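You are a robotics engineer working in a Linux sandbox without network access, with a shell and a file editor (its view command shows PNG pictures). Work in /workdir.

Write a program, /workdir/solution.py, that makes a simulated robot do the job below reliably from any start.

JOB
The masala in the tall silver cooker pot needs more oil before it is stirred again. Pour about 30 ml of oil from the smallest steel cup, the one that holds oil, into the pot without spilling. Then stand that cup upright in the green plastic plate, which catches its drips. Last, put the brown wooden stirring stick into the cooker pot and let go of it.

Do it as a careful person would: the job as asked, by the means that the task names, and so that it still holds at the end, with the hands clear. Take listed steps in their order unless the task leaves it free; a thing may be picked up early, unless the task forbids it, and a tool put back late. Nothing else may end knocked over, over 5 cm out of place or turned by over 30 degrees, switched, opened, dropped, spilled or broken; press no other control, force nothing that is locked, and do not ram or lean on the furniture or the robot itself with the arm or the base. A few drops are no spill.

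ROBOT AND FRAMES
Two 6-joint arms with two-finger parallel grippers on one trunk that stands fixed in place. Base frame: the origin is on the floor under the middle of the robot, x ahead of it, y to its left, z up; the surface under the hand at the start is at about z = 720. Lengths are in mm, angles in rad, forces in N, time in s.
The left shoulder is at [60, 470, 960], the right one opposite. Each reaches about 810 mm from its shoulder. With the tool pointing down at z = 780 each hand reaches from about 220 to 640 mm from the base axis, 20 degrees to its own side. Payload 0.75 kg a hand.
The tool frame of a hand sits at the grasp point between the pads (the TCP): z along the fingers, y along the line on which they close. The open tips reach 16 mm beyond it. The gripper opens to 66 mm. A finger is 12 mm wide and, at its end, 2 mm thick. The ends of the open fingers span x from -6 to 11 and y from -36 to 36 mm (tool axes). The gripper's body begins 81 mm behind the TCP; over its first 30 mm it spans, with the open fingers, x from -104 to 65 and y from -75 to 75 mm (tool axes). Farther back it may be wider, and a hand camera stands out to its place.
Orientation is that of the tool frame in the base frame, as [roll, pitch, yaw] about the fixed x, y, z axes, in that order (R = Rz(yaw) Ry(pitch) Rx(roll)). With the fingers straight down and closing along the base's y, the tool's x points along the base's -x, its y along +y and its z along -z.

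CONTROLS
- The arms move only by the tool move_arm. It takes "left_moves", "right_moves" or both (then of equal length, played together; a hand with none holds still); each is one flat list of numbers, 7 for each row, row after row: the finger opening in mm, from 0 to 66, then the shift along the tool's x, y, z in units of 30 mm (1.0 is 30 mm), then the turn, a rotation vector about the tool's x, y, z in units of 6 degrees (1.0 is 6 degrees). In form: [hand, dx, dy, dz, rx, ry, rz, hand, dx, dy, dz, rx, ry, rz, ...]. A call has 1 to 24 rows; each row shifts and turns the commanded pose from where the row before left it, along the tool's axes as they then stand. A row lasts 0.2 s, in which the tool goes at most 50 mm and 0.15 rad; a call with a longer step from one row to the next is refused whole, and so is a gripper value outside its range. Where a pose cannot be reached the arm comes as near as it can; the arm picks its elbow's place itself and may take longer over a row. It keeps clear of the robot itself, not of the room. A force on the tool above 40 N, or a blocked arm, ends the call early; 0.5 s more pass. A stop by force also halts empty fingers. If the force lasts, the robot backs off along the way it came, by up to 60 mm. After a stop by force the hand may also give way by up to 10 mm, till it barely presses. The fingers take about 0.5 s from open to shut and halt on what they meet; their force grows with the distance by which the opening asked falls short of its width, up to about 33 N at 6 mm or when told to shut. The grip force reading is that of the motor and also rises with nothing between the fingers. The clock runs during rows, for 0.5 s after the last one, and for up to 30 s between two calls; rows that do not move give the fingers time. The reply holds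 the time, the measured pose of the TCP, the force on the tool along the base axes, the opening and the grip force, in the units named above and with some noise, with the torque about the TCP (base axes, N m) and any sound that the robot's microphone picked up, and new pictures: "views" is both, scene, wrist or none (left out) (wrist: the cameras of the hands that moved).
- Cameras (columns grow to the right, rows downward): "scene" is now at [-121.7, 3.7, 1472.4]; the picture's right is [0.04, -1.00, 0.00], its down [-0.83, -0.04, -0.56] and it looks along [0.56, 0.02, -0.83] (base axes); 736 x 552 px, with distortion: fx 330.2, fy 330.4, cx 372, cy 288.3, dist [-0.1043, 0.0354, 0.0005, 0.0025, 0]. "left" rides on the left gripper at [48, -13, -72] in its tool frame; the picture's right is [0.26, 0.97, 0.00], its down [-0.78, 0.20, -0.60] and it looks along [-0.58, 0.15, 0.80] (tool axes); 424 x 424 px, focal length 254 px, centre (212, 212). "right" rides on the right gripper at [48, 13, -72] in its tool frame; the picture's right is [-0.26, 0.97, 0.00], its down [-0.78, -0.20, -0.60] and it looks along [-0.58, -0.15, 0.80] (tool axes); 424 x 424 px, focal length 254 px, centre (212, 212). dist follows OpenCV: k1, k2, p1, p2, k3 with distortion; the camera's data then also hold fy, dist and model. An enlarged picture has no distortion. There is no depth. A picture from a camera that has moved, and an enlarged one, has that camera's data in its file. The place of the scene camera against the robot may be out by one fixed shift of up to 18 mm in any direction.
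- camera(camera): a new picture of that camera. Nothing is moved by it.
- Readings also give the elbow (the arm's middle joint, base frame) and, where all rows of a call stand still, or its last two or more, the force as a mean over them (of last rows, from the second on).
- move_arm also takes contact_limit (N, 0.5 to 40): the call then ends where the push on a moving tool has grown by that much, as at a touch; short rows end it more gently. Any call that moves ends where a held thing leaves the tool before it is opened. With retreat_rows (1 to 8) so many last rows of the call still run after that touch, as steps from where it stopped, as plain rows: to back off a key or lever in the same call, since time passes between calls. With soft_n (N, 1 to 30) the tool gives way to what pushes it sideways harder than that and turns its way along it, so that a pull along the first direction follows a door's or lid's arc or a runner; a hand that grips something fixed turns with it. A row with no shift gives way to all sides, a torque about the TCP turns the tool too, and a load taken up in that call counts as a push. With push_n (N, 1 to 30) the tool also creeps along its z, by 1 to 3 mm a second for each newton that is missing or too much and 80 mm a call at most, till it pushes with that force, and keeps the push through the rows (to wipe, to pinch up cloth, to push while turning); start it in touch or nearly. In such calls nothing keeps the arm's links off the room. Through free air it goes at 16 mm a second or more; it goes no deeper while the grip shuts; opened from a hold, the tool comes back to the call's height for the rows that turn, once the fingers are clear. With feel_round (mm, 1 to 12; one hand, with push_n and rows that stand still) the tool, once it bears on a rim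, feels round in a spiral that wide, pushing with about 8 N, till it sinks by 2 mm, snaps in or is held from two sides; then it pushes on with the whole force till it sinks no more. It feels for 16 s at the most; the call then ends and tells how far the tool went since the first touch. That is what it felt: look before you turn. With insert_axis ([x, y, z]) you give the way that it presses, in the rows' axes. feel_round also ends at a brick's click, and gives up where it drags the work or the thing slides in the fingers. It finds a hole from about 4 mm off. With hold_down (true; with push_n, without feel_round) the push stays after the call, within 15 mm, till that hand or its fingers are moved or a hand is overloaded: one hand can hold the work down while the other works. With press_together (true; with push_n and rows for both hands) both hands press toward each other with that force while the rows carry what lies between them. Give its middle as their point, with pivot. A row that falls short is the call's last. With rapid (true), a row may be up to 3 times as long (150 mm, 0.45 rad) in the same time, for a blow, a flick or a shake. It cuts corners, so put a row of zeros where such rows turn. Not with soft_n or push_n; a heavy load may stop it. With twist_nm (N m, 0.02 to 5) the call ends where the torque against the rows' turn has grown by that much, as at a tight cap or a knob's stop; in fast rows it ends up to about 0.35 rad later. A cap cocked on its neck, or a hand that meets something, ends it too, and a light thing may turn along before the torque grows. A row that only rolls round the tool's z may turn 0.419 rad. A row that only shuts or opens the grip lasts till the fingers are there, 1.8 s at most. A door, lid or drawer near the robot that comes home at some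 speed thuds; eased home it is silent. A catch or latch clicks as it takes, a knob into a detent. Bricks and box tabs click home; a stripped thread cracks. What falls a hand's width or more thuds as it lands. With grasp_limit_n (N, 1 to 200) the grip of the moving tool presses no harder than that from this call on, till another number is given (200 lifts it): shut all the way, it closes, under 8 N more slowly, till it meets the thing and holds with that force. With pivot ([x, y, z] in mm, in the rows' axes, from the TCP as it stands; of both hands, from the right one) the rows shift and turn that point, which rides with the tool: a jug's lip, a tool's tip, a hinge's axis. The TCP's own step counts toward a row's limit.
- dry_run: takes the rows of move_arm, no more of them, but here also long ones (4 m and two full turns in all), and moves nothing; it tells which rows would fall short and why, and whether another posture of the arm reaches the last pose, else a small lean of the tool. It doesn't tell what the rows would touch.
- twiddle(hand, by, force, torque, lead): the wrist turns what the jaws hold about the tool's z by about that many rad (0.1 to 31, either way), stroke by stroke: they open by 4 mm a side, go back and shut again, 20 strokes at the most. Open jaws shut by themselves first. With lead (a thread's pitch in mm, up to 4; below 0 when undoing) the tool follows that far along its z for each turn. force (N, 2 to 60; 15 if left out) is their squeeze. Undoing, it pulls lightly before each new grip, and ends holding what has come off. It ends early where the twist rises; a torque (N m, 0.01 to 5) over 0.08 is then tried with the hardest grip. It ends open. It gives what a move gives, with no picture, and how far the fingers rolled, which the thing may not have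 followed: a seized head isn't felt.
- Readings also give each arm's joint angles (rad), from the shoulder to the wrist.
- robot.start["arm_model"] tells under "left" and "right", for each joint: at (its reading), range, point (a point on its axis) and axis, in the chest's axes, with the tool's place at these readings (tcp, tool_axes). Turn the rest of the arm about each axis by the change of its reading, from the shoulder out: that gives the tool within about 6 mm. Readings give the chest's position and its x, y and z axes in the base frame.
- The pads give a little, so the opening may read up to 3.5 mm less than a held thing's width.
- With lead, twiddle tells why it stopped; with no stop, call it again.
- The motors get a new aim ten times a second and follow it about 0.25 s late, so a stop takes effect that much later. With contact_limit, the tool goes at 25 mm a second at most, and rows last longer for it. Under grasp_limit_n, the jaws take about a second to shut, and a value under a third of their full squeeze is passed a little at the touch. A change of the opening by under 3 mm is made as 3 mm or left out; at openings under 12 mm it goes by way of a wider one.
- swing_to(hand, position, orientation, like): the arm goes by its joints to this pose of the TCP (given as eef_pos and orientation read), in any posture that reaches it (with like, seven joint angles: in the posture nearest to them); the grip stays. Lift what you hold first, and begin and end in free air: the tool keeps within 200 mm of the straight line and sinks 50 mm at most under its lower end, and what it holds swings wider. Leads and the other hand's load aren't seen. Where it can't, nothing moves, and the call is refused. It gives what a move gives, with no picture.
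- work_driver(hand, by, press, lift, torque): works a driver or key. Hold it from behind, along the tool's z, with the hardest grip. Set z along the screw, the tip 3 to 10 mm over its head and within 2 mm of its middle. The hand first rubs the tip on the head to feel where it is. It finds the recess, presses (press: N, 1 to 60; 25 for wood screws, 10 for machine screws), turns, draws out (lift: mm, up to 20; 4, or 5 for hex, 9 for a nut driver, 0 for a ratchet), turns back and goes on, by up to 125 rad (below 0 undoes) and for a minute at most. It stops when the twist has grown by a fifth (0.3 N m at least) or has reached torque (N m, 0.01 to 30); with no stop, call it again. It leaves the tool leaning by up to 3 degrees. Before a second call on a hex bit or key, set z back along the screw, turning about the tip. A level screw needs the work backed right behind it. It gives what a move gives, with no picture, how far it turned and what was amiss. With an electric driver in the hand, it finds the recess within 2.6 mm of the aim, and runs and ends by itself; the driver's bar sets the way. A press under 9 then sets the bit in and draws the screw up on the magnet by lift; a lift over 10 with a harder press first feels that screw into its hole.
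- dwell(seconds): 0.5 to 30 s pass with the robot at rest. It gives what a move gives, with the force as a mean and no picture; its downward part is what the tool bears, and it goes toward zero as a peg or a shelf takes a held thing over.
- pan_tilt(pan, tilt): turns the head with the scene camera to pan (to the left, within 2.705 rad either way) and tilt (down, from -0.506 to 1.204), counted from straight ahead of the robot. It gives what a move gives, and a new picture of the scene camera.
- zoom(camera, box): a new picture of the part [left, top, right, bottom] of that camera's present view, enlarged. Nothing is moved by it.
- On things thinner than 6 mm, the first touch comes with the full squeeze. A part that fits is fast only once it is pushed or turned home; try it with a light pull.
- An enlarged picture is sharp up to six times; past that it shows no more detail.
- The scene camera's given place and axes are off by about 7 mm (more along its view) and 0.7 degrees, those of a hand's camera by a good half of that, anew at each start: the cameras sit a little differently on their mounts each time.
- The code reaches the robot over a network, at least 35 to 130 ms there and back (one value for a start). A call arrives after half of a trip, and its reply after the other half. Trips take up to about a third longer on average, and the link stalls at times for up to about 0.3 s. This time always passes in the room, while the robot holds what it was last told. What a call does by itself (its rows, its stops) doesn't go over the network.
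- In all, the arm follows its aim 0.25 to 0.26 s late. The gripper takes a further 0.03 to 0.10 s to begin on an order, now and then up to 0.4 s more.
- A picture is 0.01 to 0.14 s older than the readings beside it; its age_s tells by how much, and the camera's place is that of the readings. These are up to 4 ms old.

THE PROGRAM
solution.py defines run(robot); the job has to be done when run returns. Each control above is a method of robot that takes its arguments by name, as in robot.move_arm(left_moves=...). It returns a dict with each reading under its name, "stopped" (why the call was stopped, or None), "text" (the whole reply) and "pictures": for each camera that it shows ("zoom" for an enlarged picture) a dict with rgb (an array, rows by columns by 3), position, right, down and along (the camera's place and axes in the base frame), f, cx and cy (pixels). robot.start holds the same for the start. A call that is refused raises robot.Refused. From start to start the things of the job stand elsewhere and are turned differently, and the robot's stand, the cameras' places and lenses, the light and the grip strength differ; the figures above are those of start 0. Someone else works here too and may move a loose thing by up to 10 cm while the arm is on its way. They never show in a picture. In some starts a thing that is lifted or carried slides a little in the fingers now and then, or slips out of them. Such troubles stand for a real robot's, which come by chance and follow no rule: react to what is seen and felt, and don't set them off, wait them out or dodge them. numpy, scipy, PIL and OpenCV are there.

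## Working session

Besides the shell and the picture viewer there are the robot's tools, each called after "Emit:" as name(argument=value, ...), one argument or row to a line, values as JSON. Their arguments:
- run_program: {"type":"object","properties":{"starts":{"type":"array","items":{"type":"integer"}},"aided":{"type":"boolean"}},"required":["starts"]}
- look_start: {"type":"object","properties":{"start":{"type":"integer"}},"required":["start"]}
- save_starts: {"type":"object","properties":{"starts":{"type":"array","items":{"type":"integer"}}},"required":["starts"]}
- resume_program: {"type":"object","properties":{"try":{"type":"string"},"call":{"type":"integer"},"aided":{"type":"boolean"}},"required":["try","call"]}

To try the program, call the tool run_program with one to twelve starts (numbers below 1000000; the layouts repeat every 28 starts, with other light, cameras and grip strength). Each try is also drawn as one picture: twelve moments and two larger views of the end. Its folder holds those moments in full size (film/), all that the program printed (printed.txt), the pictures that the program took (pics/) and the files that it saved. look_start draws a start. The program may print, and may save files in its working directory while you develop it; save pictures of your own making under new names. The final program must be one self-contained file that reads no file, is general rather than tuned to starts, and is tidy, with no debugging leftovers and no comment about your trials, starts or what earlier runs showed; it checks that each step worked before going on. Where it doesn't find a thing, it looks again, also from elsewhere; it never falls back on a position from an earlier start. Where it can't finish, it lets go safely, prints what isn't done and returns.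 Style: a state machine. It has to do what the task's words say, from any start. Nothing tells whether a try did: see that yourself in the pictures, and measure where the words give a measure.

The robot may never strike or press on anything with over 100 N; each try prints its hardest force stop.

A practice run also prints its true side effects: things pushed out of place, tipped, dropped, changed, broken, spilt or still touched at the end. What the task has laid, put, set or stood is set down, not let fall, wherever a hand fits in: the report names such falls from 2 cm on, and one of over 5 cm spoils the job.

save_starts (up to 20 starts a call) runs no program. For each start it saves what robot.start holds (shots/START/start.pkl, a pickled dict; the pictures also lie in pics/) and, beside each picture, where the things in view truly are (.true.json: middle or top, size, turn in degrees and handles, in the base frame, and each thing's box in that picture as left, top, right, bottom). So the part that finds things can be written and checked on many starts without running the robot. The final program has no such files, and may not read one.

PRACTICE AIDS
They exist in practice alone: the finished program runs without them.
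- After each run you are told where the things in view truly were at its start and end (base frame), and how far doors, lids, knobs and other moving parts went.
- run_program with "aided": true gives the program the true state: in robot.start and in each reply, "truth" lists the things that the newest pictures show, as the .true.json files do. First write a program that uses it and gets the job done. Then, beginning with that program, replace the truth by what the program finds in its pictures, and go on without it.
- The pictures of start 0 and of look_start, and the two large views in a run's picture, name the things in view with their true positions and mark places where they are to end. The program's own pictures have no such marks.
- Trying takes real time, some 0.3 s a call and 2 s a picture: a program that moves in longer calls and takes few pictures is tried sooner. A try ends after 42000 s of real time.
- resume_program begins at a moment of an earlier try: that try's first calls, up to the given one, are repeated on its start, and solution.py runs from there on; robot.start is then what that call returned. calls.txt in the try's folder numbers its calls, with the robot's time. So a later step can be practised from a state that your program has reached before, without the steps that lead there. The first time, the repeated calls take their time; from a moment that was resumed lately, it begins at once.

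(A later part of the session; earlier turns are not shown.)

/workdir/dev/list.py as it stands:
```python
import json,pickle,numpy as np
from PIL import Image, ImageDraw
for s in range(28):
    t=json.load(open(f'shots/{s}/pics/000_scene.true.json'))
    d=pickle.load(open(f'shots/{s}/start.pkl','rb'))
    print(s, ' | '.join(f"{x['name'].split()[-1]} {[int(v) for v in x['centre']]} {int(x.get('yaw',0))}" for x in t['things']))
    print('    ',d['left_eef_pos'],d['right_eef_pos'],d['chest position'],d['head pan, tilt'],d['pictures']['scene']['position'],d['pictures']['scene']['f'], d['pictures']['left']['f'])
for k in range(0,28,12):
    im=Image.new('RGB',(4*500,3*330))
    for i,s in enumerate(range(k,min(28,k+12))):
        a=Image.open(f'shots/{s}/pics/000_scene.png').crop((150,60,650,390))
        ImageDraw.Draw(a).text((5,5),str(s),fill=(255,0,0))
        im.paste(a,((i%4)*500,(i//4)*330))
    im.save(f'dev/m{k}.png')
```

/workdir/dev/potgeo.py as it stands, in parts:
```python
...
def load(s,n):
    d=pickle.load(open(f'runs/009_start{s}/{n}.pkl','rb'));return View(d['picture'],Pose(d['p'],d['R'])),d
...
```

```bash
cd /workdir; ls; ls dev runs; wc -l dev/*.py; cat dev/p1_base.py
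```

```text
dev
pics
runs
shots
solution.py
start0
dev:
a.png
b.png
cupgeo.py
cupgeo2.py
dbg.py
det1.py
e1.py
e2.py
e3.py
e4.py
fc.pkl
fing.py
fingcal.py
lib.py
list.py
m0.png
m12.png
m24.png
mont.py
p1_base.py
p2_oil.py
potgeo.py
ring1.py
ring2.py
side.py
util.py
v0.png
v1.png
v2.png

runs:
003_start0
004_start0
005_start0
006_start0
007_start0
008_start0
009_start1
009_start22
009_start5
009_start7
   40 dev/cupgeo.py
   32 dev/cupgeo2.py
   11 dev/dbg.py
   14 dev/det1.py
   30 dev/e1.py
   43 dev/e2.py
   43 dev/e3.py
   17 dev/e4.py
   19 dev/fing.py
   67 dev/fingcal.py
   79 dev/lib.py
   14 dev/list.py
   15 dev/mont.py
  516 dev/p1_base.py
   61 dev/p2_oil.py
   45 dev/potgeo.py
   17 dev/ring1.py
    8 dev/ring2.py
   27 dev/side.py
   13 dev/util.py
 1111 total
import cv2
import numpy as np
from scipy.ndimage import gaussian_filter, map_coordinates
from scipy.optimize import brentq, least_squares
from scipy.spatial.transform import Rotation

rad, deg, norm = np.radians, np.degrees, np.linalg.norm
UP = np.array([0.0, 0.0, 1.0])
TABLE = 720.0


# ------------------------------------------------------------------ geometry

def turn(vector):
    return Rotation.from_rotvec(vector).as_matrix()


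def turn_vector(matrix):
    return Rotation.from_matrix(matrix).as_rotvec()


def about_x(angle):
    c, s = np.cos(angle), np.sin(angle)
    return np.array([[1, 0, 0], [0, c, -s], [0, s, c]])


def about_y(angle):
    c, s = np.cos(angle), np.sin(angle)
    return np.array([[c, 0, s], [0, 1, 0], [-s, 0, c]])


def about_z(angle):
    c, s = np.cos(angle), np.sin(angle)
    return np.array([[c, -s, 0], [s, c, 0], [0, 0, 1]])


def unit(vector):
    return vector / norm(vector, axis=-1, keepdims=True)


def level(azimuth):
    """The horizontal unit vector of an azimuth."""
    return np.array([np.cos(azimuth), np.sin(azimuth), 0.0])


def azimuth_of(vector):
    return np.arctan2(vector[1], vector[0])


def angle_between(a, b):
    return np.arctan2(norm(np.cross(a, b)), a @ b)


def shortest_turn(a, b):
    """The smallest rotation that takes direction a to direction b."""
    axis = np.cross(a, b)
    return turn(axis / (norm(axis) + 1e-12) * angle_between(a, b))


def aim(heading, dip, roll=0.0):
    """Tool axes with the fingers toward heading and dip below the horizon; roll pi puts the camera on top."""
    return about_z(heading) @ about_y(np.pi / 2 + dip) @ about_z(roll)


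class Pose:
    """A rigid frame: origin p and axes R (columns)."""

    def __init__(self, p, R=np.eye(3)):
        self.p, self.R = np.array(p, float), np.array(R, float)

    def __matmul__(self, other):
        return Pose(self.p + self.R @ other.p, self.R @ other.R)

    def inverse(self):
        return Pose(-self.R.T @ self.p, self.R.T)

    def to_outer(self, points):
        return np.asarray(points) @ self.R.T + self.p

    def to_inner(self, points):
        return (np.asarray(points) - self.p) @ self.R

    def shifted(self, vector):
        return Pose(self.p + vector, self.R)

    def toward(self, other, share):
        swing = turn_vector(self.R.T @ other.R)
        return Pose(self.p + share * (other.p - self.p), self.R @ turn(share * swing))

    def gap(self, other):
        return norm(other.p - self.p), norm(turn_vector(self.R.T @ other.R))

    @property
    def axis(self):
        return self.R[:, 2]


# ------------------------------------------------------------------ pictures

def camera_pose(picture):
    axes = np.stack([picture["right"], picture["down"], picture["along"]], 1)
    return Pose(picture["position"], Rotation.from_matrix(axes).as_matrix())


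class View:
    """A picture together with the pose of its camera."""

    def __init__(self, picture, pose=None):
        self.picture = picture
        self.pose = pose or camera_pose(picture)
        self.rgb = np.asarray(picture["rgb"], np.float32)
        self.size = np.array(self.rgb.shape[1::-1])
        self.focal = np.array([picture["f"], picture.get("fy", picture["f"])])
        self.centre = np.array([picture["cx"], picture["cy"]]) - 0.5
        self.dist = picture.get("dist")
        self.channels = {}

    def project(self, points):
        local = self.pose.to_inner(points)
        flat = np.clip(local[..., :2] / np.maximum(local[..., 2:], 1e-3), -3, 3)
        if self.dist is not None:
            k1, k2, p1, p2, k3 = self.dist
            x, y = flat[..., 0], flat[..., 1]
            r2 = x * x + y * y
            gain = 1 + r2 * (k1 + r2 * (k2 + r2 * k3))
            flat = np.stack([x * gain + 2 * p1 * x * y + p2 * (r2 + 2 * x * x),
                             y * gain + 2 * p2 * x * y + p1 * (r2 + 2 * y * y)], -1)
        return flat * self.focal + self.centre

    def rays(self, pixels):
        flat = (np.asarray(pixels, float) - self.centre) / self.focal
        if self.dist is not None:
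            flat = cv2.undistortPoints(flat.reshape(-1, 1, 2), np.eye(3), np.array(self.dist)).reshape(flat.shape)
        return np.concatenate([flat, np.ones_like(flat[..., :1])], -1) @ self.pose.R.T

    def on_plane(self, pixels, point, normal=UP):
        rays = self.rays(pixels)
        return self.pose.p + rays * (((point - self.pose.p) @ normal) / (rays @ normal))[..., None]

    def shows(self, pixels, border=3):
        return np.all((pixels >= border) & (pixels <= self.size - 1 - border), -1)

    def channel(self, name):
        """One smoothed measure of the picture, scaled so that a clear edge is a step of some tenths."""
        if name not in self.channels:
            red, green, blue = np.moveaxis(gaussian_filter(self.rgb, (0.9, 0.9, 0)), -1, 0)
            grey = (red + green + blue) / 3
            self.channels[name] = {
                "light": lambda: np.log(grey + 25),
                "dark": lambda: -np.log(grey + 25),
                "yellow": lambda: ((red + green) / 2 - blue) / 100,
                "green": lambda: (green - (red + blue) / 2) / 100,
                "olive": lambda: 2 * (green - red) / (grey + 15),
                "wood": lambda: np.clip(np.minimum(red - 1.12 * green, green - 0.92 * blue) / (grey + 20) * 4, -0.2, 0.8),
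            }[name]()
        return self.channels[name]

    def edges(self, name, pixels, normals, reach, least=0.015):
        """Along each normal, the steepest fall of a channel within reach: its pixel, and whether there is one."""
        steps = np.arange(-reach - 0.5, reach + 0.6, 0.5)
        line = pixels[:, None] + normals[:, None] * steps[:, None]
        values = map_coordinates(self.channel(name), [line[..., 1], line[..., 0]], order=1, mode="nearest")
        fall = values[:, :-2] - values[:, 2:]
        best = np.argmax(fall, 1)
        inner = np.clip(best, 1, fall.shape[1] - 2)
        before, peak, after = (fall[np.arange(len(fall)), inner + k] for k in (-1, 0, 1))
        offset = steps[inner + 1] + 0.25 * np.clip((after - before) / (2 * peak - before - after + 1e-9), -1, 1)
        found = pixels + normals * offset[:, None]
        return found, (best == inner) & (peak > least) & self.shows(found)

    def top_view(self, image, middle, span, cell):
        """The image laid onto the level plane through middle, with the plane's point for each cell."""
        steps = np.arange(-span, span + cell / 2, cell)
        points = middle + np.stack([*np.meshgrid(steps, steps), np.zeros((len(steps),) * 2)], -1)
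        pixels = self.project(points).astype(np.float32)
        flat = cv2.remap(image.astype(np.float32), pixels, None, cv2.INTER_LINEAR, borderMode=cv2.BORDER_REPLICATE)
        return flat, points, self.shows(pixels, 1)


# ------------------------------------------------------------------ round things

def circle(radius, height, count=90):
    angles = np.linspace(0, 2 * np.pi, count, endpoint=False)
    return np.stack([radius * np.cos(angles), radius * np.sin(angles), height + 0 * angles], 1)


def outward(pixels):
    """Outward normals of a closed convex curve in a picture."""
    along = unit(np.roll(pixels, -1, 0) - np.roll(pixels, 1, 0) + 1e-9)
    normals = np.stack([along[:, 1], -along[:, 0]], 1)
    return normals * np.sign(np.sum(normals * (pixels - pixels.mean(0))))


class Round:
    """A thing turned about an upright axis, known by the circular edges it shows.

    rings holds (radius, height, channel, inside): the channel falls outward across that edge,
    and an edge that lies inside is seen only through the mouth (radius, height).
    """

    def __init__(self, name, radius, height, rings, mouth=None):
        self.name, self.radius, self.height, self.rings, self.mouth = name, radius, height, rings, mouth

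    def seen_through_mouth(self, eye, points):
        radius, height = self.mouth
        share = (height - eye[2]) / (points[:, 2:] - eye[2])
        return norm((eye + share * (points - eye))[:, :2], axis=1) < radius - 0.5

    def search(self, view, near, span, scales=(1.0,), count=3):
        """The likeliest upright places within span of near, as (score, pose)."""
        rings = [ring for ring in self.rings if not ring[3]]
        cell = self.radius / 24
        middle = np.array([near[0], near[1], near[2] + self.height])
        slopes = {}
        for name in {ring[2] for ring in rings}:
            flat, points, shown = view.top_view(view.channel(name), middle, span + 1.3 * self.radius, cell)
            slope = np.array(np.gradient(gaussian_filter(flat, 0.7))[::-1])
            slopes[name] = (slope / (norm(slope, axis=0) + 0.02) * shown).astype(np.float32)
        best, best_scale = np.full(points.shape[:2], -1.0), np.ones(points.shape[:2])
        half = int(26 * max(scales)) + 2
        grid = np.array(np.meshgrid(*[np.arange(-half, half + 1.0)] * 2))
        reach = norm(grid, axis=0) + 1e-6
        for scale in scales:
            score = 0
            for radius, _, name, _ in rings:
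                band = np.exp(-0.5 * ((reach - radius * scale / cell) / 0.6) ** 2)
                for slope, kernel in zip(slopes[name], -grid / reach * band / band.sum() / len(rings)):
                    score = score + cv2.filter2D(slope, -1, kernel, borderType=cv2.BORDER_CONSTANT)
            best_scale[score > best] = scale
            best = np.maximum(best, score)
        best[norm(points - middle, axis=-1) > span] = -1
        found = []
        for _ in range(count):
            index = np.unravel_index(np.argmax(best), best.shape)
            top = view.pose.p + (points[index] - view.pose.p) / best_scale[index]
            found.append((best[index], Pose(top - self.height * UP)))
            best[norm(points - points[index], axis=-1) < 0.6 * self.radius] = -1
        return found

    def fit(self, view, pose, reaches=(8, 4, 2.5), lean=rad(6), slack=30.0):
        """Fit the pose to the picture's edges; lean and slack say how far its axis and height are trusted.

        An inside ring may seem larger or smaller, as it does under oil.
        Gives the pose and, for each ring, the share of it that was found.
        """
        first, x = pose, np.zeros(6)
        points = np.vstack([circle(radius, height) for radius, height, _, _ in self.rings])
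        inside = np.repeat([ring[3] for ring in self.rings], len(points) // len(self.rings))

        def moved(x):
            R = turn(first.R @ [x[3], x[4], 0]) @ first.R
            return Pose(first.p + x[:3] + self.height * (first.axis - R[:, 2]), R)

        def outline(x):
            return view.project(moved(x).to_outer(points + np.outer(inside, x[5] * UP)))

        for reach in reaches:
            parts = []
            for ring, pixels in zip(self.rings, np.split(outline(x), len(self.rings))):
                normals = outward(pixels)
                parts.append((normals, *view.edges(ring[2], pixels, normals, reach)))
            normals, found, good = (np.concatenate(part) for part in zip(*parts))
            if inside.any():
                good &= ~inside | self.seen_through_mouth(moved(x).to_inner(view.pose.p), points)

            def misses(x):
                return np.sum((outline(x) - found) * normals, 1)

            def doubts(x):
                return 0.3 * np.r_[x[3:5] / lean, x[:3] @ first.axis / slack, x[5] / 3]

            x = least_squares(lambda x: np.r_[misses(x)[good], doubts(x)], x, loss="cauchy", f_scale=reach / 6,
                              x_scale=[1, 1, 3, 0.03, 0.03, 3], max_nfev=25).x
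        return moved(x), (good & (abs(misses(x)) < 1.0)).reshape(len(self.rings), -1).mean(1)


CUP = Round("oil cup", 33.0, 62.0, mouth=(28.96, 59.4),
            rings=[(33.0, 62.0, "light", False), (28.96, 59.4, "dark", False), (22.44, 7.0, "yellow", True)])
POT = Round("cooker pot", 110.0, 135.0, mouth=(95.3, 134.0),
            rings=[(110.0, 135.0, "light", False), (105.4, 135.0, "light", False), (95.3, 134.0, "dark", False),
                   (90.4, 8.0, "light", True)])
PLATE = Round("green plate", 80.0, 19.0, rings=[(80.0, 18.0, "green", False)])
POT_FLOOR, PLATE_FLOOR = 7.0, 3.0


# ------------------------------------------------------------------ the stick

# Its frame lies in its middle, x toward the handle's end, z up when it lies flat.
STICK_HALF, STICK_THICK = 100.0, 9.0


def stick_width(x):
    return np.interp(x, [-100, -50, -8, 100], [24, 24, 13, 16])


def stick_outline():
    """Points round the stick and the outward direction at each."""
    x = np.linspace(-95, 95, 39)
    across = np.linspace(-0.3, 0.3, 6)
    points = [np.stack([x, side * stick_width(x) / 2, 0 * x], 1) for side in (-1, 1)]
    points += [np.stack([0 * across + end, across * stick_width(end), 0 * across], 1) for end in (-100, 100)]
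    directions = np.repeat([[0, -1, 0], [0, 1, 0], [-1, 0, 0], [1, 0, 0]], [len(part) for part in points], 0)
    return np.vstack(points), directions


def search_stick(view, near, span, scales=(1.0,)):
    """The likeliest flat pose of the stick within span of near, as (score, pose)."""
    cell = 2.5
    middle = np.array([near[0], near[1], near[2]])
    flat, points, shown = view.top_view(view.channel("wood"), middle, span + 130, cell)
    flat = np.clip(flat / 0.4, 0, 1) * shown
    allowed = norm(points - middle, axis=-1) <= span
    x, y = np.meshgrid(*[np.arange(-52, 53) * cell] * 2)
    best = (-1.0, None)
    for scale in scales:
        for yaw in rad(np.arange(0, 360, 4)):
            along, across = (x * np.cos(yaw) + y * np.sin(yaw)) / scale, (y * np.cos(yaw) - x * np.sin(yaw)) / scale
            outside = np.maximum(abs(along) - STICK_HALF, abs(across) - stick_width(along) / 2 - 1)
            body, border = outside < 0, (outside > 1) & (outside < 9)
            kernel = body / body.sum() - border / border.sum()
            score = np.where(allowed, cv2.filter2D(flat, -1, kernel, borderType=cv2.BORDER_CONSTANT), -1)
            if score.max() > best[0]:
                point = points[np.unravel_index(score.argmax(), score.shape)]
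                best = (score.max(), Pose(view.pose.p + (point - view.pose.p) / scale, about_z(yaw)))
    return best


def fit_stick(view, pose, reaches=(8, 4, 2.5), slack=(30, 30, 8, 0.03, 0.06, 0.3)):
    """Fit the stick's outline to the picture; slack says how far it may shift along and turn about its axes.

    Gives the pose and the share of the outline that was found.
    """
    points, directions = stick_outline()
    facing = np.sum((pose.to_inner(view.pose.p) - points) * directions, 1) > 0
    above = np.sign(pose.to_inner(view.pose.p)[2])
    points[:, 2] = np.where(facing, -above, above) * (STICK_THICK / 2 - 1)
    tangents = np.cross(directions, UP)
    x = np.zeros(6)

    def moved(x):
        return pose @ Pose(x[:3], turn(x[3:]))

    for reach in reaches:
        pixels = view.project(moved(x).to_outer(points))
        normals = unit(view.project(moved(x).to_outer(points + tangents)) - pixels + 1e-9)[:, ::-1] * [1, -1]
        normals *= np.sign(np.sum(normals * (view.project(moved(x).to_outer(points + directions)) - pixels), 1))[:, None]
        found, good = view.edges("wood", pixels, normals, reach, least=0.05)

        def misses(x):
            return np.sum((view.project(moved(x).to_outer(points)) - found) * normals, 1)

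        x = least_squares(lambda x: np.r_[misses(x)[good], x / slack], x, loss="soft_l1", f_scale=reach / 5,
                          x_scale=slack, max_nfev=25).x
    return moved(x), np.mean(good & (abs(misses(x)) < 2))


# ------------------------------------------------------------------ arms

JOINT_RANGE = np.array([[-3.054, 3.054], [-1.815, 1.222], [0.035, 3.107],
                        [-3.054, 3.054], [-1.833, 2.199], [-3.054, 3.054]])
UPPER_ARM, FOREARM, HAND_LENGTH, ELBOW_OFFSET = 305.9, 300.0, 200.0, 0.1974
FULL_OPEN = 66.0


def finger_outline():
    """Points on the outline of the open fingers (tool axes), the outline's direction there, and the finger's side."""
    points, along, sides = [], [], []
    for side in (-1, 1):
        back, front = np.array([7.8, 33 * side, 17.1]), np.array([-1.95, 33 * side, 17.1])
        outer = back + [0, 2.5 * side, 0]
        back_edge, front_edge = np.array([0.208, 0.414 * side, -1]), np.array([-0.349, 0.095 * side, -1])
        for a, b, count in ((outer + 2 * back_edge, outer + 30 * back_edge, 30),
                            (0.9 * front + 0.1 * back, 0.15 * front + 0.85 * back, 8),
                            (front + 50 * front_edge, front + 2 * front_edge, 40)):
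            points.append(np.linspace(a, b, count))
            along.append(np.tile(unit(b - a), (count, 1)))
            sides += [side] * count
    return np.vstack(points), np.vstack(along), np.array(sides)


def fit_mount(picture, mount):
    """Where a hand camera truly sits in the tool frame, from the outline of the open fingers, and the share found."""
    points, along, sides = finger_outline()
    view = View(picture, mount)
    pixels = view.project(points)
    tangents = unit(view.project(points + along) - pixels)
    normals = np.stack([tangents[:, 1], -tangents[:, 0]], 1) * sides[:, None]
    down, right = np.gradient(gaussian_filter(view.channel("light"), 1.7))
    across = np.arange(-12.0, 12.1)
    best_score, x = -np.inf, np.zeros(6)
    for depth in np.arange(-13.5, 14, 1.5):
        shifts = np.stack([*np.meshgrid(across, across), np.full((len(across),) * 2, depth)], -1).reshape(-1, 3) @ mount.R.T
        u, v = np.moveaxis(np.clip(np.rint(view.project(points - shifts[:, None])), 0, view.size - 1).astype(int), -1, 0)
        score = np.clip(right[v, u] * normals[:, 0] + down[v, u] * normals[:, 1], -0.04, 0.04).mean(1)
        if score.max() > best_score:
            best_score, x[:3] = score.max(), shifts[score.argmax()]

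    def outline(x):
        view.pose = Pose(mount.p + x[:3], turn(x[3:]) @ mount.R)
        return view.project(points)

    for reach in (5, 3):
        found, good = view.edges("dark", outline(x), normals, reach)
        x = least_squares(lambda x: np.r_[np.sum((outline(x) - found) * normals, 1)[good], x[:3] / 10, deg(x[3:])],
                          x, loss="cauchy", f_scale=0.5, x_scale=[1, 1, 1, 0.01, 0.01, 0.01]).x
    share = np.mean(good & (abs(np.sum((outline(x) - found) * normals, 1)) < 1))
    return view.pose, share


class Arm:
    """One arm. Its poses are the motors' readings turned by `lean`, the error of orientation last seen."""

    def __init__(self, robot, side):
        self.robot, self.side = robot, side
        self.sign = 1 if side == "right" else -1
        self.shoulder = np.array([60.0, -470.0 * self.sign, 960.0])
        self.lean = np.eye(3)
        self.asked = FULL_OPEN
        self.note(robot.start)
        picture = robot.start["pictures"][side]
        self.given_mount = self.read.inverse() @ camera_pose(picture)
        self.mount, self.mount_share = fit_mount(picture, self.given_mount)

    def note(self, reply):
        self.reply = reply
        self.read = Pose(reply[self.side + "_eef_pos"],
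                         Rotation.from_euler("xyz", reply[self.side + "_orientation"]).as_matrix())
        self.joints = np.delete(reply[self.side + "_joint angles"], 2)
        self.opening = reply[self.side + "_opening"]
        self.force = np.array(reply[self.side + "_force"])
        return reply["stopped"]

    @property
    def pose(self):
        return Pose(self.read.p, self.lean @ self.read.R)

    def as_read(self, pose):
        return Pose(pose.p, self.lean.T @ pose.R)

    def solve(self, pose):
        """The joint angles that reach a pose, one set for each way of bending the wrist."""
        wrist = pose.p - HAND_LENGTH * pose.axis - self.shoulder
        reach, heading = norm(wrist), azimuth_of(wrist)
        if not 20 < reach < UPPER_ARM + FOREARM - 0.5:
            return []
        slope = np.arctan2(norm(wrist[:2]), wrist[2])
        upper = slope - np.arccos((UPPER_ARM ** 2 + reach ** 2 - FOREARM ** 2) / (2 * UPPER_ARM * reach)) - ELBOW_OFFSET
        fore = slope + np.arccos((FOREARM ** 2 + reach ** 2 - UPPER_ARM ** 2) / (2 * FOREARM * reach))
        M = (about_z(heading) @ about_y(fore)).T @ pose.R
        return [np.array([self.sign * heading, upper, fore - upper, self.sign * np.arctan2(s * M[1, 2], s * M[0, 2]),
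                          s * np.arccos(np.clip(M[2, 2], -1, 1)), self.sign * np.arctan2(s * M[2, 1], -s * M[2, 0])])
                for s in (1, -1)]

    def look(self, box=None):
        """A new picture of the hand camera, enlarged if a box is given."""
        if box is None:
            picture = self.robot.camera(camera=self.side)["pictures"][self.side]
        else:
            picture = self.robot.zoom(camera=self.side, box=[int(v) for v in box])["pictures"]["zoom"]
        self.read = camera_pose(picture) @ self.given_mount.inverse()
        return View(picture, self.pose @ self.mount)

    def set_upright(self, thing):
        """Correct `lean` so that a thing known to stand upright does so; gives the thing's corrected pose."""
        in_hand = self.pose.inverse() @ thing
        vertical = self.lean.T @ thing.axis
        self.lean = shortest_turn(vertical, UP)
        return Pose((self.pose @ in_hand).p)

    def follow(self, poses, **options):
        """Play one row for each pose; gives the reason of a stop, if any."""
        rows, last = [], self.read
        for pose in map(self.as_read, poses):
            step = last.inverse() @ pose
            rows.append([self.asked, *(step.p / 30), *(deg(turn_vector(step.R)) / 6)])
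            last = pose
        for first in range(0, len(rows), 24):
            moves = [float(value) for row in rows[first:first + 24] for value in row]
            stopped = self.note(self.robot.move_arm(**{self.side + "_moves": moves}, **options))
            if stopped:
                return stopped
        return None

    def move(self, *poses, step=30.0, swing=0.09, **options):
        """Go through the poses on straight lines, easing in and out, by at most step and swing a row."""
        stations = [self.pose, *poses]
        gaps = [a.gap(b) for a, b in zip(stations, stations[1:])]
        marks = np.cumsum([0] + [max(shift / step, angle / swing, 1e-6) for shift, angle in gaps])
        count = int(np.ceil(marks[-1])) + (2 if marks[-1] > 0.5 else 0)
        pace = np.minimum(np.minimum(np.arange(1, count + 1), np.arange(count, 0, -1)), 2.2)
        rows = []
        for mark in np.cumsum(pace) / pace.sum() * marks[-1]:
            k = min(np.searchsorted(marks, mark), len(gaps)) - 1
            rows.append(stations[k].toward(stations[k + 1], (mark - marks[k]) / (marks[k + 1] - marks[k])))
        return self.follow(rows, **options)

    def settle(self, pose, within=1.5, tries=8, **options):
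        """Work against the joints' friction until the readings agree with the pose."""
        for _ in range(tries):
            shift, angle = self.pose.gap(pose)
            if shift < within and angle < within * 0.008:
                break
            stopped = self.move(pose, **options)
            if stopped:
                return stopped
        return None

    def swing(self, pose, joints):
        pose = self.as_read(pose)
        return self.note(self.robot.swing_to(
            hand=self.side, position=pose.p.tolist(), like=np.insert(joints, 2, 0).tolist(),
            orientation=Rotation.from_matrix(pose.R).as_euler("xyz").tolist()))

    def grip(self, opening, rows=4, **options):
        self.asked = opening
        return self.follow([self.pose] * rows, **options)
```

```bash
cd /workdir; cat dev/p2_oil.py dev/dbg.py dev/e2.py dev/util.py dev/mont.py
```

```text
# ------------------------------------------------------------------ oil

CUP_FLOOR, MENISCUS = 1.2, 1.3


def cup_wall(height):
    """The cup's inner radius."""
    return 26.35 + 0.076 * (height - 27.5)


def oil_below(surface, tilt=0.0):
    """Millilitres in the cup under a plane that meets its axis at that height, the cup being tilted."""
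    heights = np.arange(CUP_FLOOR + 0.05, CUP.mouth[1], 0.1)
    radius = cup_wall(heights) + 0.2
    edge = np.clip((heights - surface) / (np.tan(tilt) + 1e-6) / radius, -1, 1)
    return np.sum(radius ** 2 * (np.arccos(edge) - edge * np.sqrt(1 - edge ** 2))) * 0.1 / 1000


def oil_kept(tilt):
    """Millilitres that stay in the cup at a tilt."""
    radius, height = CUP.mouth
    return oil_below(height - radius * np.tan(tilt) + 1.4 / np.cos(tilt), tilt)


def read_oil(view, cup):
    """From the ring where the oil meets the upright cup's wall: millilitres, the true vertical, the share found."""
    angles = np.linspace(0, 2 * np.pi, 120, endpoint=False)
    around = np.stack([np.cos(angles), np.sin(angles)], 1)

    def wall_points(heights):
        return np.concatenate([around * cup_wall(heights)[..., None], heights[..., None]], -1)

    def ring(x):
        return wall_points(x[0] + around @ x[1:] * cup_wall(x[0]))

    heights = np.arange(0, 52, 0.5)
    pixels = view.project(cup.to_outer(wall_points(np.outer(heights, np.ones(len(angles))))))
    normals = outward(pixels[len(heights) // 2])
    inner, outer = (map_coordinates(view.channel("olive"), np.moveaxis(pixels + k * normals, -1, 0)[::-1], order=1)
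                    for k in (-1.2, 1.2))
    fall = np.clip(inner - outer, -0.1, 0.1)
    expected = (cup.R.T @ UP)[:2] * -1
    best_score, x = -np.inf, None
    for slope in np.stack(np.meshgrid(*[np.arange(-0.12, 0.121, 0.02)] * 2), -1).reshape(-1, 2) + expected:
        rows = np.arange(len(heights))[:, None] + np.rint(around @ slope * 26 / 0.5).astype(int)
        score = fall[np.clip(rows, 0, len(heights) - 1), np.arange(len(angles))].mean(1)
        if score.max() > best_score:
            best_score, x = score.max(), np.r_[heights[score.argmax()], slope]
    for reach in (3, 2):
        found, good = view.edges("olive", view.project(cup.to_outer(ring(x))), normals, reach, least=0.012)
        good &= CUP.seen_through_mouth(cup.to_inner(view.pose.p), ring(x))

        def misses(x):
            return np.sum((view.project(cup.to_outer(ring(x))) - found) * normals, 1)

        x = least_squares(lambda x: np.r_[misses(x)[good], x[1:] - expected], x,
                          loss="cauchy", f_scale=0.5, x_scale=[1, 0.04, 0.04]).x
    share = np.mean(good & (abs(misses(x)) < 1))
    return oil_below(x[0] - MENISCUS), cup.R @ unit(np.r_[-x[1:], 1]), share

import pickle
np.set_printoptions(precision=2,suppress=True,linewidth=170)
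def truth(r,name):
    for t in r['truth']:
        if name in t['name']: return t
def keep(name,view,**extra):
    pickle.dump(dict(picture=view.picture,p=view.pose.p,R=view.pose.R,**extra),open(name+'.pkl','wb'))
def scene_zoom(robot,P,half):
    v=View(robot.start['pictures']['scene']);u=v.project(np.array(P,float))
    return robot.zoom(camera='scene',box=[int(x) for x in (max(0,u[0]-half),max(0,u[1]-half*.75),min(736,u[0]+half),min(552,u[1]+half*.75))])

GRIP=Pose([-8,0,26],aim(0,rad(50),np.pi))
def pick(robot):
    s=robot.start
    cup=Pose(np.array(truth(s,'oil cup')['centre'])-31*UP)
    L=Arm(robot,'left');A=Arm(robot,'right')
    L.move(Pose([310,470,1060],aim(0,np.pi/2)))
    hd=azimuth_of(cup.p-A.shoulder)+rad(28)
    def goal(back,up): return Pose(cup.p-back*level(hd)+up*UP,about_z(hd))@GRIP
    g=goal(0,200)
    A.swing(g,A.solve(g)[0])
    for back,up in ((0,150),(25,55),(28,10),(14,0),(0,0)):
        A.settle(goal(back,up))
        v=A.look()
        if up>70:
            cup=CUP.search(v,cup.p,120,scales=np.arange(.8,1.25,.04))[0][1]
        c,sh=CUP.fit(v,cup,reaches=(20,10,5,2.5))
        cup=A.set_upright(c)
        print(back,up,'cup',cup.p,sh,'lean',deg(turn_vector(A.lean)),'rel',(A.pose.p-goal(0,0).p)@about_z(hd),'q',deg(A.joints),A.force)
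    print(A.grip(0,rows=6),A.opening)
    v=A.look();c,sh=CUP.fit(v,Pose(cup.p,about_z(hd)),reaches=(14,8,4,2.5));h=A.pose.inverse()@c
    A.move(A.pose.shifted(175*UP),step=20)
    return L,A,h
def pour_pose(A,h,spot,th,off=rad(20),phi=rad(55)):
    R=turn(th*np.cross(UP,level(phi)));z=R@h.R.T[:,2]
    R=about_z(azimuth_of(spot-A.shoulder)+off-azimuth_of(z))@R
    return Pose(spot-R@np.array([0,0,38.]),R)@h.inverse()
def run(robot):
    pot=np.array(truth(robot.start,'cooker')['centre'])
    L,A,h=pick(robot)
    spot=np.array([pot[0],pot[1],855+58.]);spot-=15*level(azimuth_of(spot-A.shoulder))
    A.move(pour_pose(A,h,spot,0),step=20,swing=.05)
    now=0
    for th,w in ((0,2),(30,2),(50,2),(55,2),(60,0),(60,1),(60,3),(60,6),(0,3),(66,0),(66,1),(66,3),(66,6),(0,3),(72,6),(0,3),(78,6),(0,3),(98,6),(0,3)):
        if th!=now:
            A.move(*[pour_pose(A,h,spot,rad(t)) for t in np.linspace(now,th,12)[1:]],swing=.07);now=th
        if w: A.note(robot.dwell(seconds=w))
        v=A.look();c=A.pose@h
        t=truth(A.reply,'oil cup')
        print(th,A.reply['clock'],deg(angle_between(c.axis,UP)),deg(A.joints),c.to_outer([0,0,31]),t['centre'],t['tilt'],A.reply.get('sound'))
        keep(f'p{A.reply["clock"]:06.1f}',v,cp=c.p,cR=c.R,th=th,tilt=t['tilt'])
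        if th>=60 and w==0: scene_zoom(robot,spot-50*UP,70)
    print(A.reply['text'])
import json,glob,os
def loadpic(f):
    d=json.load(open(f[:-4]+'.json'))
    d={k:(np.array(v,float) if isinstance(v,list) else v) for k,v in d.items()}
    d['rgb']=cv2.imread(f)[...,::-1].copy();return d
def draw(im,pix,col,k=1):
    for u in np.reshape(pix,(-1,2)):
        if np.all(abs(u)<5000): cv2.circle(im,(int((u[0]+.5)*k),int((u[1]+.5)*k)),1,col,-1)
def sheet(ims,out,cols=3):
    h=max(i.shape[0] for i in ims);w=max(i.shape[1] for i in ims);rows=(len(ims)+cols-1)//cols
    m=np.zeros((rows*h,min(cols,len(ims))*w,3),np.uint8)
    for k,i in enumerate(ims): m[k//cols*h:k//cols*h+i.shape[0],k%cols*w:k%cols*w+i.shape[1]]=i
    cv2.imwrite(out,m[...,::-1])
import sys
from PIL import Image, ImageDraw
import os
def mont(files,out,cols=3,size=None):
    ims=[Image.open(f).convert('RGB') for f in files]
    if size: ims=[i.resize((int(i.width*size/i.height),size),Image.LANCZOS) for i in ims]
    w=max(i.width for i in ims);h=max(i.height for i in ims)
    rows=(len(ims)+cols-1)//cols
    m=Image.new('RGB',(w*min(cols,len(ims)),h*rows))
    for k,i in enumerate(ims):
        ImageDraw.Draw(i).text((4,4),'/'.join(files[k].split('/')[-3:]).replace('/pics',''),fill=(255,0,0))
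        m.paste(i,((k%cols)*w,(k//cols)*h))
    m.save(out)
if __name__=='__main__':
    mont(sys.argv[4:],sys.argv[1],int(sys.argv[2]),int(sys.argv[3]) or None)
```

```bash
cd /workdir; cat dev/e4.py dev/det1.py; ls runs/009_start1 runs/009_start1/pics; cat runs/009_start1/pics/*scene*.true.json 2>/dev/null | head -50; cat shots/0/pics/000_scene.true.json | python3 -c "
import json,sys
d=json.load(sys.stdin)
print(type(d))
for t in (d if isinstance(d,list) else d.get('things',d)): print(t)
"
```

```text
def run(robot):
    s=robot.start;T=s['truth']
    L=Arm(robot,'left');A=Arm(robot,'right')
    print(A.mount_share,L.mount_share)
    for a in (L,A): a.move(Pose([310,-470*a.sign,1080],aim(0,np.pi/2)),step=45)
    r=robot.pan_tilt(pan=0.0,tilt=0.95);v=View(r['pictures']['scene']);keep('scene',v,truth=T)
    def zoom(P,half,name):
        u=v.project(np.array(P,float));hw=half*v.focal[0]/norm(P-v.pose.p)
        r=robot.zoom(camera='scene',box=[int(x) for x in (max(0,u[0]-hw),max(0,u[1]-hw*.75),min(736,u[0]+hw),min(552,u[1]+hw*.75))])
        keep(name,View(r['pictures']['zoom']),truth=T)
    zoom(np.array([430,-250,750.]),330,'zr');zoom(np.array([430,300,750.]),400,'zl')
    pot=np.array(truth(s,'cooker')['centre']);st=np.array(truth(s,'stirring')['centre'])
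    hd=azimuth_of(pot-L.shoulder)
    g=Pose([*(pot[:2]-30*level(hd)[:2]),960],aim(hd+.4,rad(55),np.pi));L.swing(g,L.solve(g)[0]);keep('pot',L.look(),truth=T)
    hd=azimuth_of(st-L.shoulder)
    g=Pose([*(st[:2]-80*level(hd)[:2]),870],aim(hd,rad(90),0));L.swing(g.shifted(60*UP),L.solve(g)[0]);L.move(g);keep('stick',L.look(),truth=T)
for f in ('p1_base','p2_oil','dbg','util'): exec(open(f'dev/{f}.py').read())
import time
items=[(s,View(pickle.load(open(f'shots/{s}/start.pkl','rb'))['pictures']['scene']),dict(truth=json.load(open(f'shots/{s}/pics/000_scene.true.json'))['things'])) for s in range(28)]
for s in (1,5,7,22):
    d=pickle.load(open(f'runs/009_start{s}/scene.pkl','rb'));items.append((s,View(d['picture']),d))
for s,v,d in items:
    out=f'{s:2d} ';t0=time.time()
    for th,n in ((POT,'cooker'),(PLATE,'green'),(CUP,'oil cup')):
        c=th.search(v,[430,0,720],700);t=np.array(truth(d,n)['centre'])
        out+=f"{n[:3]} {c[0][0]:.2f}/{c[1][0]:.2f} {np.round(c[0][1].p-t)[:2].astype(int)} "
    t1=time.time()
    sc,c=search_stick(v,[430,0,724.5],700);t=truth(d,'stirring');c2,sh=fit_stick(v,c,(3,2));c3,sh3=fit_stick(v,c@Pose([0,0,0],about_z(np.pi)),(3,2))
    out+=f"stick {sc:.2f} {np.round(c2.p-t['centre']).astype(int)} {(deg(azimuth_of(c2.R[:,0]))-t['yaw']+180)%360-180:.0f} {sh:.2f} {sh3:.2f} t {t1-t0:.1f} {time.time()-t1:.1f}"
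    print(out)
runs/009_start1:
calls.txt
film
film.png
pics
pot.pkl
printed.txt
scene.pkl
solution.py
stick.pkl
zl.pkl
zr.pkl

runs/009_start1/pics:
000_left.json
000_left.png
000_right.json
000_right.png
000_scene.json
000_scene.png
004_scene.json
004_scene.png
005_zoom.json
005_zoom.png
006_zoom.json
006_zoom.png
008_left.json
008_left.png
012_left.json
012_left.png
<class 'dict'>
{'name': 'small oil cup', 'centre': [477.0, -335.0, 751.0], 'size': [66.0, 66.0, 62.0], 'yaw': -169.0, 'tilt': 0, 'foot_top_z': [720.0, 782.0], 'box': [493, 237, 521, 266]}
{'name': 'pressure cooker pot', 'centre': [430.0, 0.0, 788.0], 'size': [220.0, 220.0, 135.0], 'yaw': -90.0, 'tilt': 0, 'foot_top_z': [720.0, 855.0], 'box': [342, 207, 433, 298]}
{'name': 'green plastic plate', 'centre': [327.0, -276.0, 729.0], 'size': [160.0, 160.0, 19.0], 'yaw': 90.0, 'tilt': 0, 'foot_top_z': [720.0, 739.0], 'box': [461, 276, 523, 329]}
{'name': 'wooden stirring stick', 'centre': [504.0, 217.0, 724.0], 'size': [200.0, 24.0, 9.0], 'yaw': 2.0, 'tilt': 0, 'foot_top_z': [720.0, 729.0], 'box': [306, 221, 319, 276]}
{'name': 'blue jar lid', 'centre': [648.0, -39.0, 838.0], 'size': [81.0, 81.0, 28.0], 'yaw': -90.0, 'tilt': 0, 'foot_top_z': [824.0, 853.0], 'box': [397, 175, 416, 198]}
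```

View /workdir/start0/pics/000_scene.png

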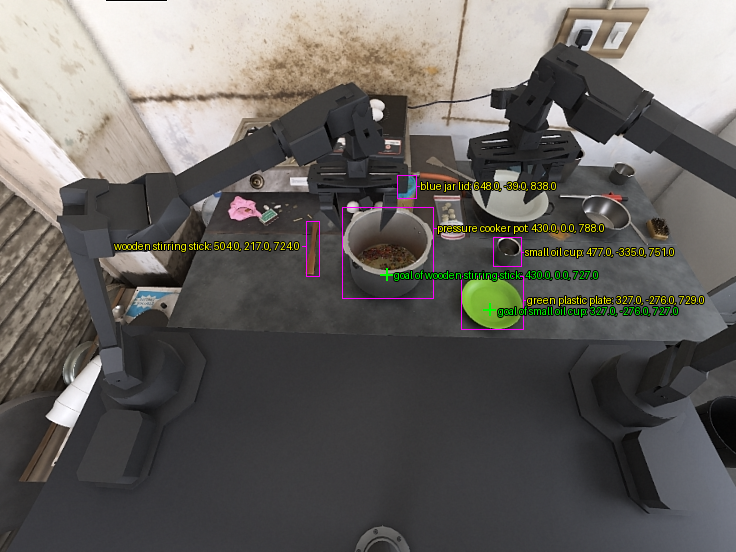

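```bash
cd /workdir; python3 dev/mont.py dev/a.png 3 420 runs/009_start1/pics/004_scene.png runs/009_start1/pics/006_zoom.png runs/009_start1/pics/012_left.png runs/009_start22/pics/004_scene.png runs/009_start22/pics/006_zoom.png runs/009_start22/pics/012_left.png runs/009_start5/pics/005_zoom.png runs/009_start5/pics/006_zoom.png runs/009_start5/pics/008_left.png; python3 dev/list.py | head -40
```

```text
0 cup [477, -335, 751] -169 | pot [430, 0, 788] -90 | plate [327, -276, 729] 90 | stick [504, 217, 724] 2 | lid [648, -39, 838] -90
     [286.0, 48.8, 1058.8] [298.8, -189.9, 1106.5] [0.1, 0.0, 960.0] [0.044, 0.981] [-121.7    3.7 1472.4] 330.2 254.4
1 cup [542, -240, 751] -28 | pot [453, 22, 788] -88 | plate [372, -218, 729] -98 | stick [365, 427, 724] 119
     [271.3, 102.1, 1060.3] [272.8, -97.3, 1080.0] [-0.2, -0.0, 960.0] [0.084, 0.777] [-107.     8.5 1491.4] 385.9 254.4
2 cup [470, -182, 751] 172 | pot [430, 0, 788] -90 | plate [392, -360, 729] -20 | stick [395, 488, 724] 69 | lid [648, -39, 838] -90 | half [613, 43, 732] 160 | half [626, 89, 732] 110
     [328.1, 133.3, 1059.4] [305.8, -178.8, 1100.9] [-0.0, 0.2, 960.0] [0.068, 0.819] [-109.5    6.6 1487.3] 396.9 254.4
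3 cup [486, -175, 751] -143 | pot [386, 50, 788] 151 | plate [323, -268, 729] 82 | stick [387, 285, 724] -156 | lid [648, -39, 838] -90
     [276.0, 91.9, 1101.7] [272.1, -99.8, 1059.7] [-0.0, -0.1, 960.0] [-0.026, 0.801] [-108.3   -2.6 1488.9] 347.3 254.4
4 cup [526, -281, 751] -5 | pot [423, 109, 788] -98 | plate [382, -319, 729] -79 | stick [458, 508, 724] 120
     [320.0, 151.9, 1060.2] [277.3, -85.1, 1087.3] [0.0, 0.1, 960.0] [0.201, 0.878] [-115.4   18.6 1481.6] 328.8 254.4
5 cup [476, -291, 751] 171 | pot [337, 122, 788] -167 | plate [318, -179, 729] 157 | stick [367, 385, 724] 150 | key [759, 183, 900] 0 | lid [648, 11, 838] -90 | half [626, 139, 732] 110 | half [579, 59, 732] -150 | key [753, 93, 900] 0 | half [613, 93, 732] 160 | key [744, 53, 898] 0 | matchbox [622, 428, 727] -42 | knob [711, 108, 795] 0 | half [673, 159, 732] -40 | chunk [619, -132, 728] -171 | match [575, 10, 721] -35
     [393.8, 259.5, 1060.2] [330.0, -130.3, 1059.8] [-0.1, 0.1, 960.1] [-0.084, 1.133] [-135.2   -5.9 1460.5] 348.8 254.4
6 cup [503, -264, 751] -88 | pot [369, -53, 788] -177 | plate [337, -342, 729] -23 | stick [309, 372, 724] 116 | lid [648, -39, 838] -90 | half [579, 9, 732] -150
     [287.9, 37.6, 1058.9] [304.6, -181.1, 1093.8] [0.1, -0.0, 959.9] [0.003, 0.897] [-1.1490e+02  3.0000e-01  1.4799e+03] 439.9 254.4
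7 cup [484, -218, 751] 85 | pot [430, 50, 788] -90 | plate [326, -197, 729] -7 | stick [549, 379, 724] 87 | lid [648, 11, 838] -90
     [272.9, 100.2, 1060.1] [275.2, -90.6, 1059.4] [0.1, 0.0, 959.8] [-0.08, 1.047] [-127.6   -6.4 1466.8] 365.3 254.4
8 cup [491, -301, 751] 76 | pot [402, 55, 788] 170 | plate [321, -250, 729] -113 | stick [313, 325, 724] 94
     [281.0, 71.8, 1080.6] [264.6, -118.8, 1095.0] [-0.0, -0.0, 960.1] [-0.016, 1.058] [-1.282e+02 -1.200e+00  1.466e+03] 329.6 254.4
9 cup [470, -268, 751] 177 | pot [316, 24, 788] -88 | plate [299, -209, 729] -103 | stick [298, 277, 724] 103 | lid [648, -89, 838] -90
     [272.2, 100.8, 1110.0] [299.7, -188.0, 1110.3] [0.0, -0.1, 960.0] [0.042, 0.883] [-114.     3.8 1481.1] 404.2 254.4
10 cup [481, -261, 751] -2 | pot [374, 8, 788] 162 | plate [352, -326, 729] 92 | stick [326, 520, 724] 149 | lid [648, 11, 838] -90 | half [579, 59, 732] -150 | half [613, 93, 732] 160 | half [626, 139, 732] 110
     [319.0, 155.3, 1060.7] [270.9, -103.8, 1114.1] [-0.0, -0.0, 959.9] [0.087, 1.103] [-132.6    6.6 1462.7] 382.5 254.4
11 cup [490, -304, 751] -153 | pot [379, 48, 788] 56 | plate [304, -283, 729] -23 | stick [463, 254, 724] -166 | lid [648, -39, 838] -90 | half [579, 9, 732] -150
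     [285.0, 56.0, 1059.5] [306.3, -176.8, 1089.1] [0.1, 0.1, 959.9] [-0.241, 0.794] [-110.6  -23.7 1489.7] 320.3 254.4
12 cup [485, -330, 751] 91 | pot [430, -50, 788] -90 | plate [348, -396, 729] 96 | stick [439, 227, 724] 120
     [284.5, 59.9, 1059.9] [308.1, -283.1, 1155.4] [-0.1, 0.0, 960.0] [-0.045, 0.901] [-115.4   -4.1 1479.5] 385.3 254.4
13 cup [484, -240, 751] 168 | pot [430, 50, 788] -90 | plate [332, -265, 729] -175 | stick [320, 432, 724] 138 | lid [648, 11, 838] -90 | chunk [619, -132, 728] -171 | packet [635, -146, 734] 0
     [310.5, 171.3, 1120.9] [328.9, -131.5, 1059.8] [-0.0, -0.0, 960.0] [0.04, 0.901] [-115.3    3.7 1479.5] 385.4 254.4
14 cup [537, -299, 751] 103 | pot [480, 0, 788] -90 | plate [380, -242, 729] 110 | stick [426, 356, 724] 133 | lid [698, -39, 838] -90
     [325.7, 139.7, 1060.2] [353.4, -223.5, 1059.9] [-0.2, 0.1, 960.1] [0.127, 0.869] [-113.7   12.  1482.3] 439.9 254.4
15 cup [535, -137, 751] -3 | pot [423, 62, 788] 119 | plate [385, -276, 729] 175 | stick [520, 305, 724] -145
     [262.9, 122.8, 1086.8] [325.5, -139.6, 1059.6] [0.2, -0.0, 960.1] [-0.202, 0.911] [-117.9  -18.2 1478.4] 355.5 254.4
16 cup [463, -199, 751] 172 | pot [430, 0, 788] -90 | plate [308, -291, 729] 16 | stick [393, 350, 724] -140 | lid [648, -39, 838] -90
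     [265.1, 118.5, 1090.5] [308.7, -174.1, 1060.2] [-0.0, 0.1, 960.1] [-0.086, 0.977] [-121.7   -7.4 1472.6] 417.8 254.4
17 cup [479, -254, 751] 127 | pot [430, 50, 788] -90 | plate [314, -171, 729] 8 | stick [301, 423, 724] -143 | lid [648, 11, 838] -90 | chunk [619, -132, 728] -171 | packet [635, -146, 734] 0
     [307.0, 177.7, 1119.0] [325.3, -140.1, 1059.6] [0.1, 0.1, 959.8] [0.143, 1.04] [-127.5   11.5 1467.5] 334.4 254.4
18 cup [493, -271, 751] 171 | pot [335, 17, 788] 95 | plate [339, -208, 729] 1 | stick [427, 395, 724] 118 | lid [648, 11, 838] -90 | half [579, 59, 732] -150 | half [613, 93, 732] 160 | half [626, 139, 732] 110 | jar [648, 11, 781] -90
     [327.1, 136.6, 1060.1] [310.1, -171.4, 1101.6] [0.0, 0.0, 959.8] [0.281, 0.967] [-123.9   24.  1473.6] 379.2 254.4
19 cup [527, -183, 751] -82 | pot [480, 0, 788] -90 | plate [368, -248, 729] -161 | stick [325, 400, 724] 113
     [314.2, 164.7, 1060.4] [312.9, -165.6, 1060.6] [0.1, -0.1, 959.8] [0.222, 0.944] [-120.9   19.4 1475.5] 389.7 254.4
```

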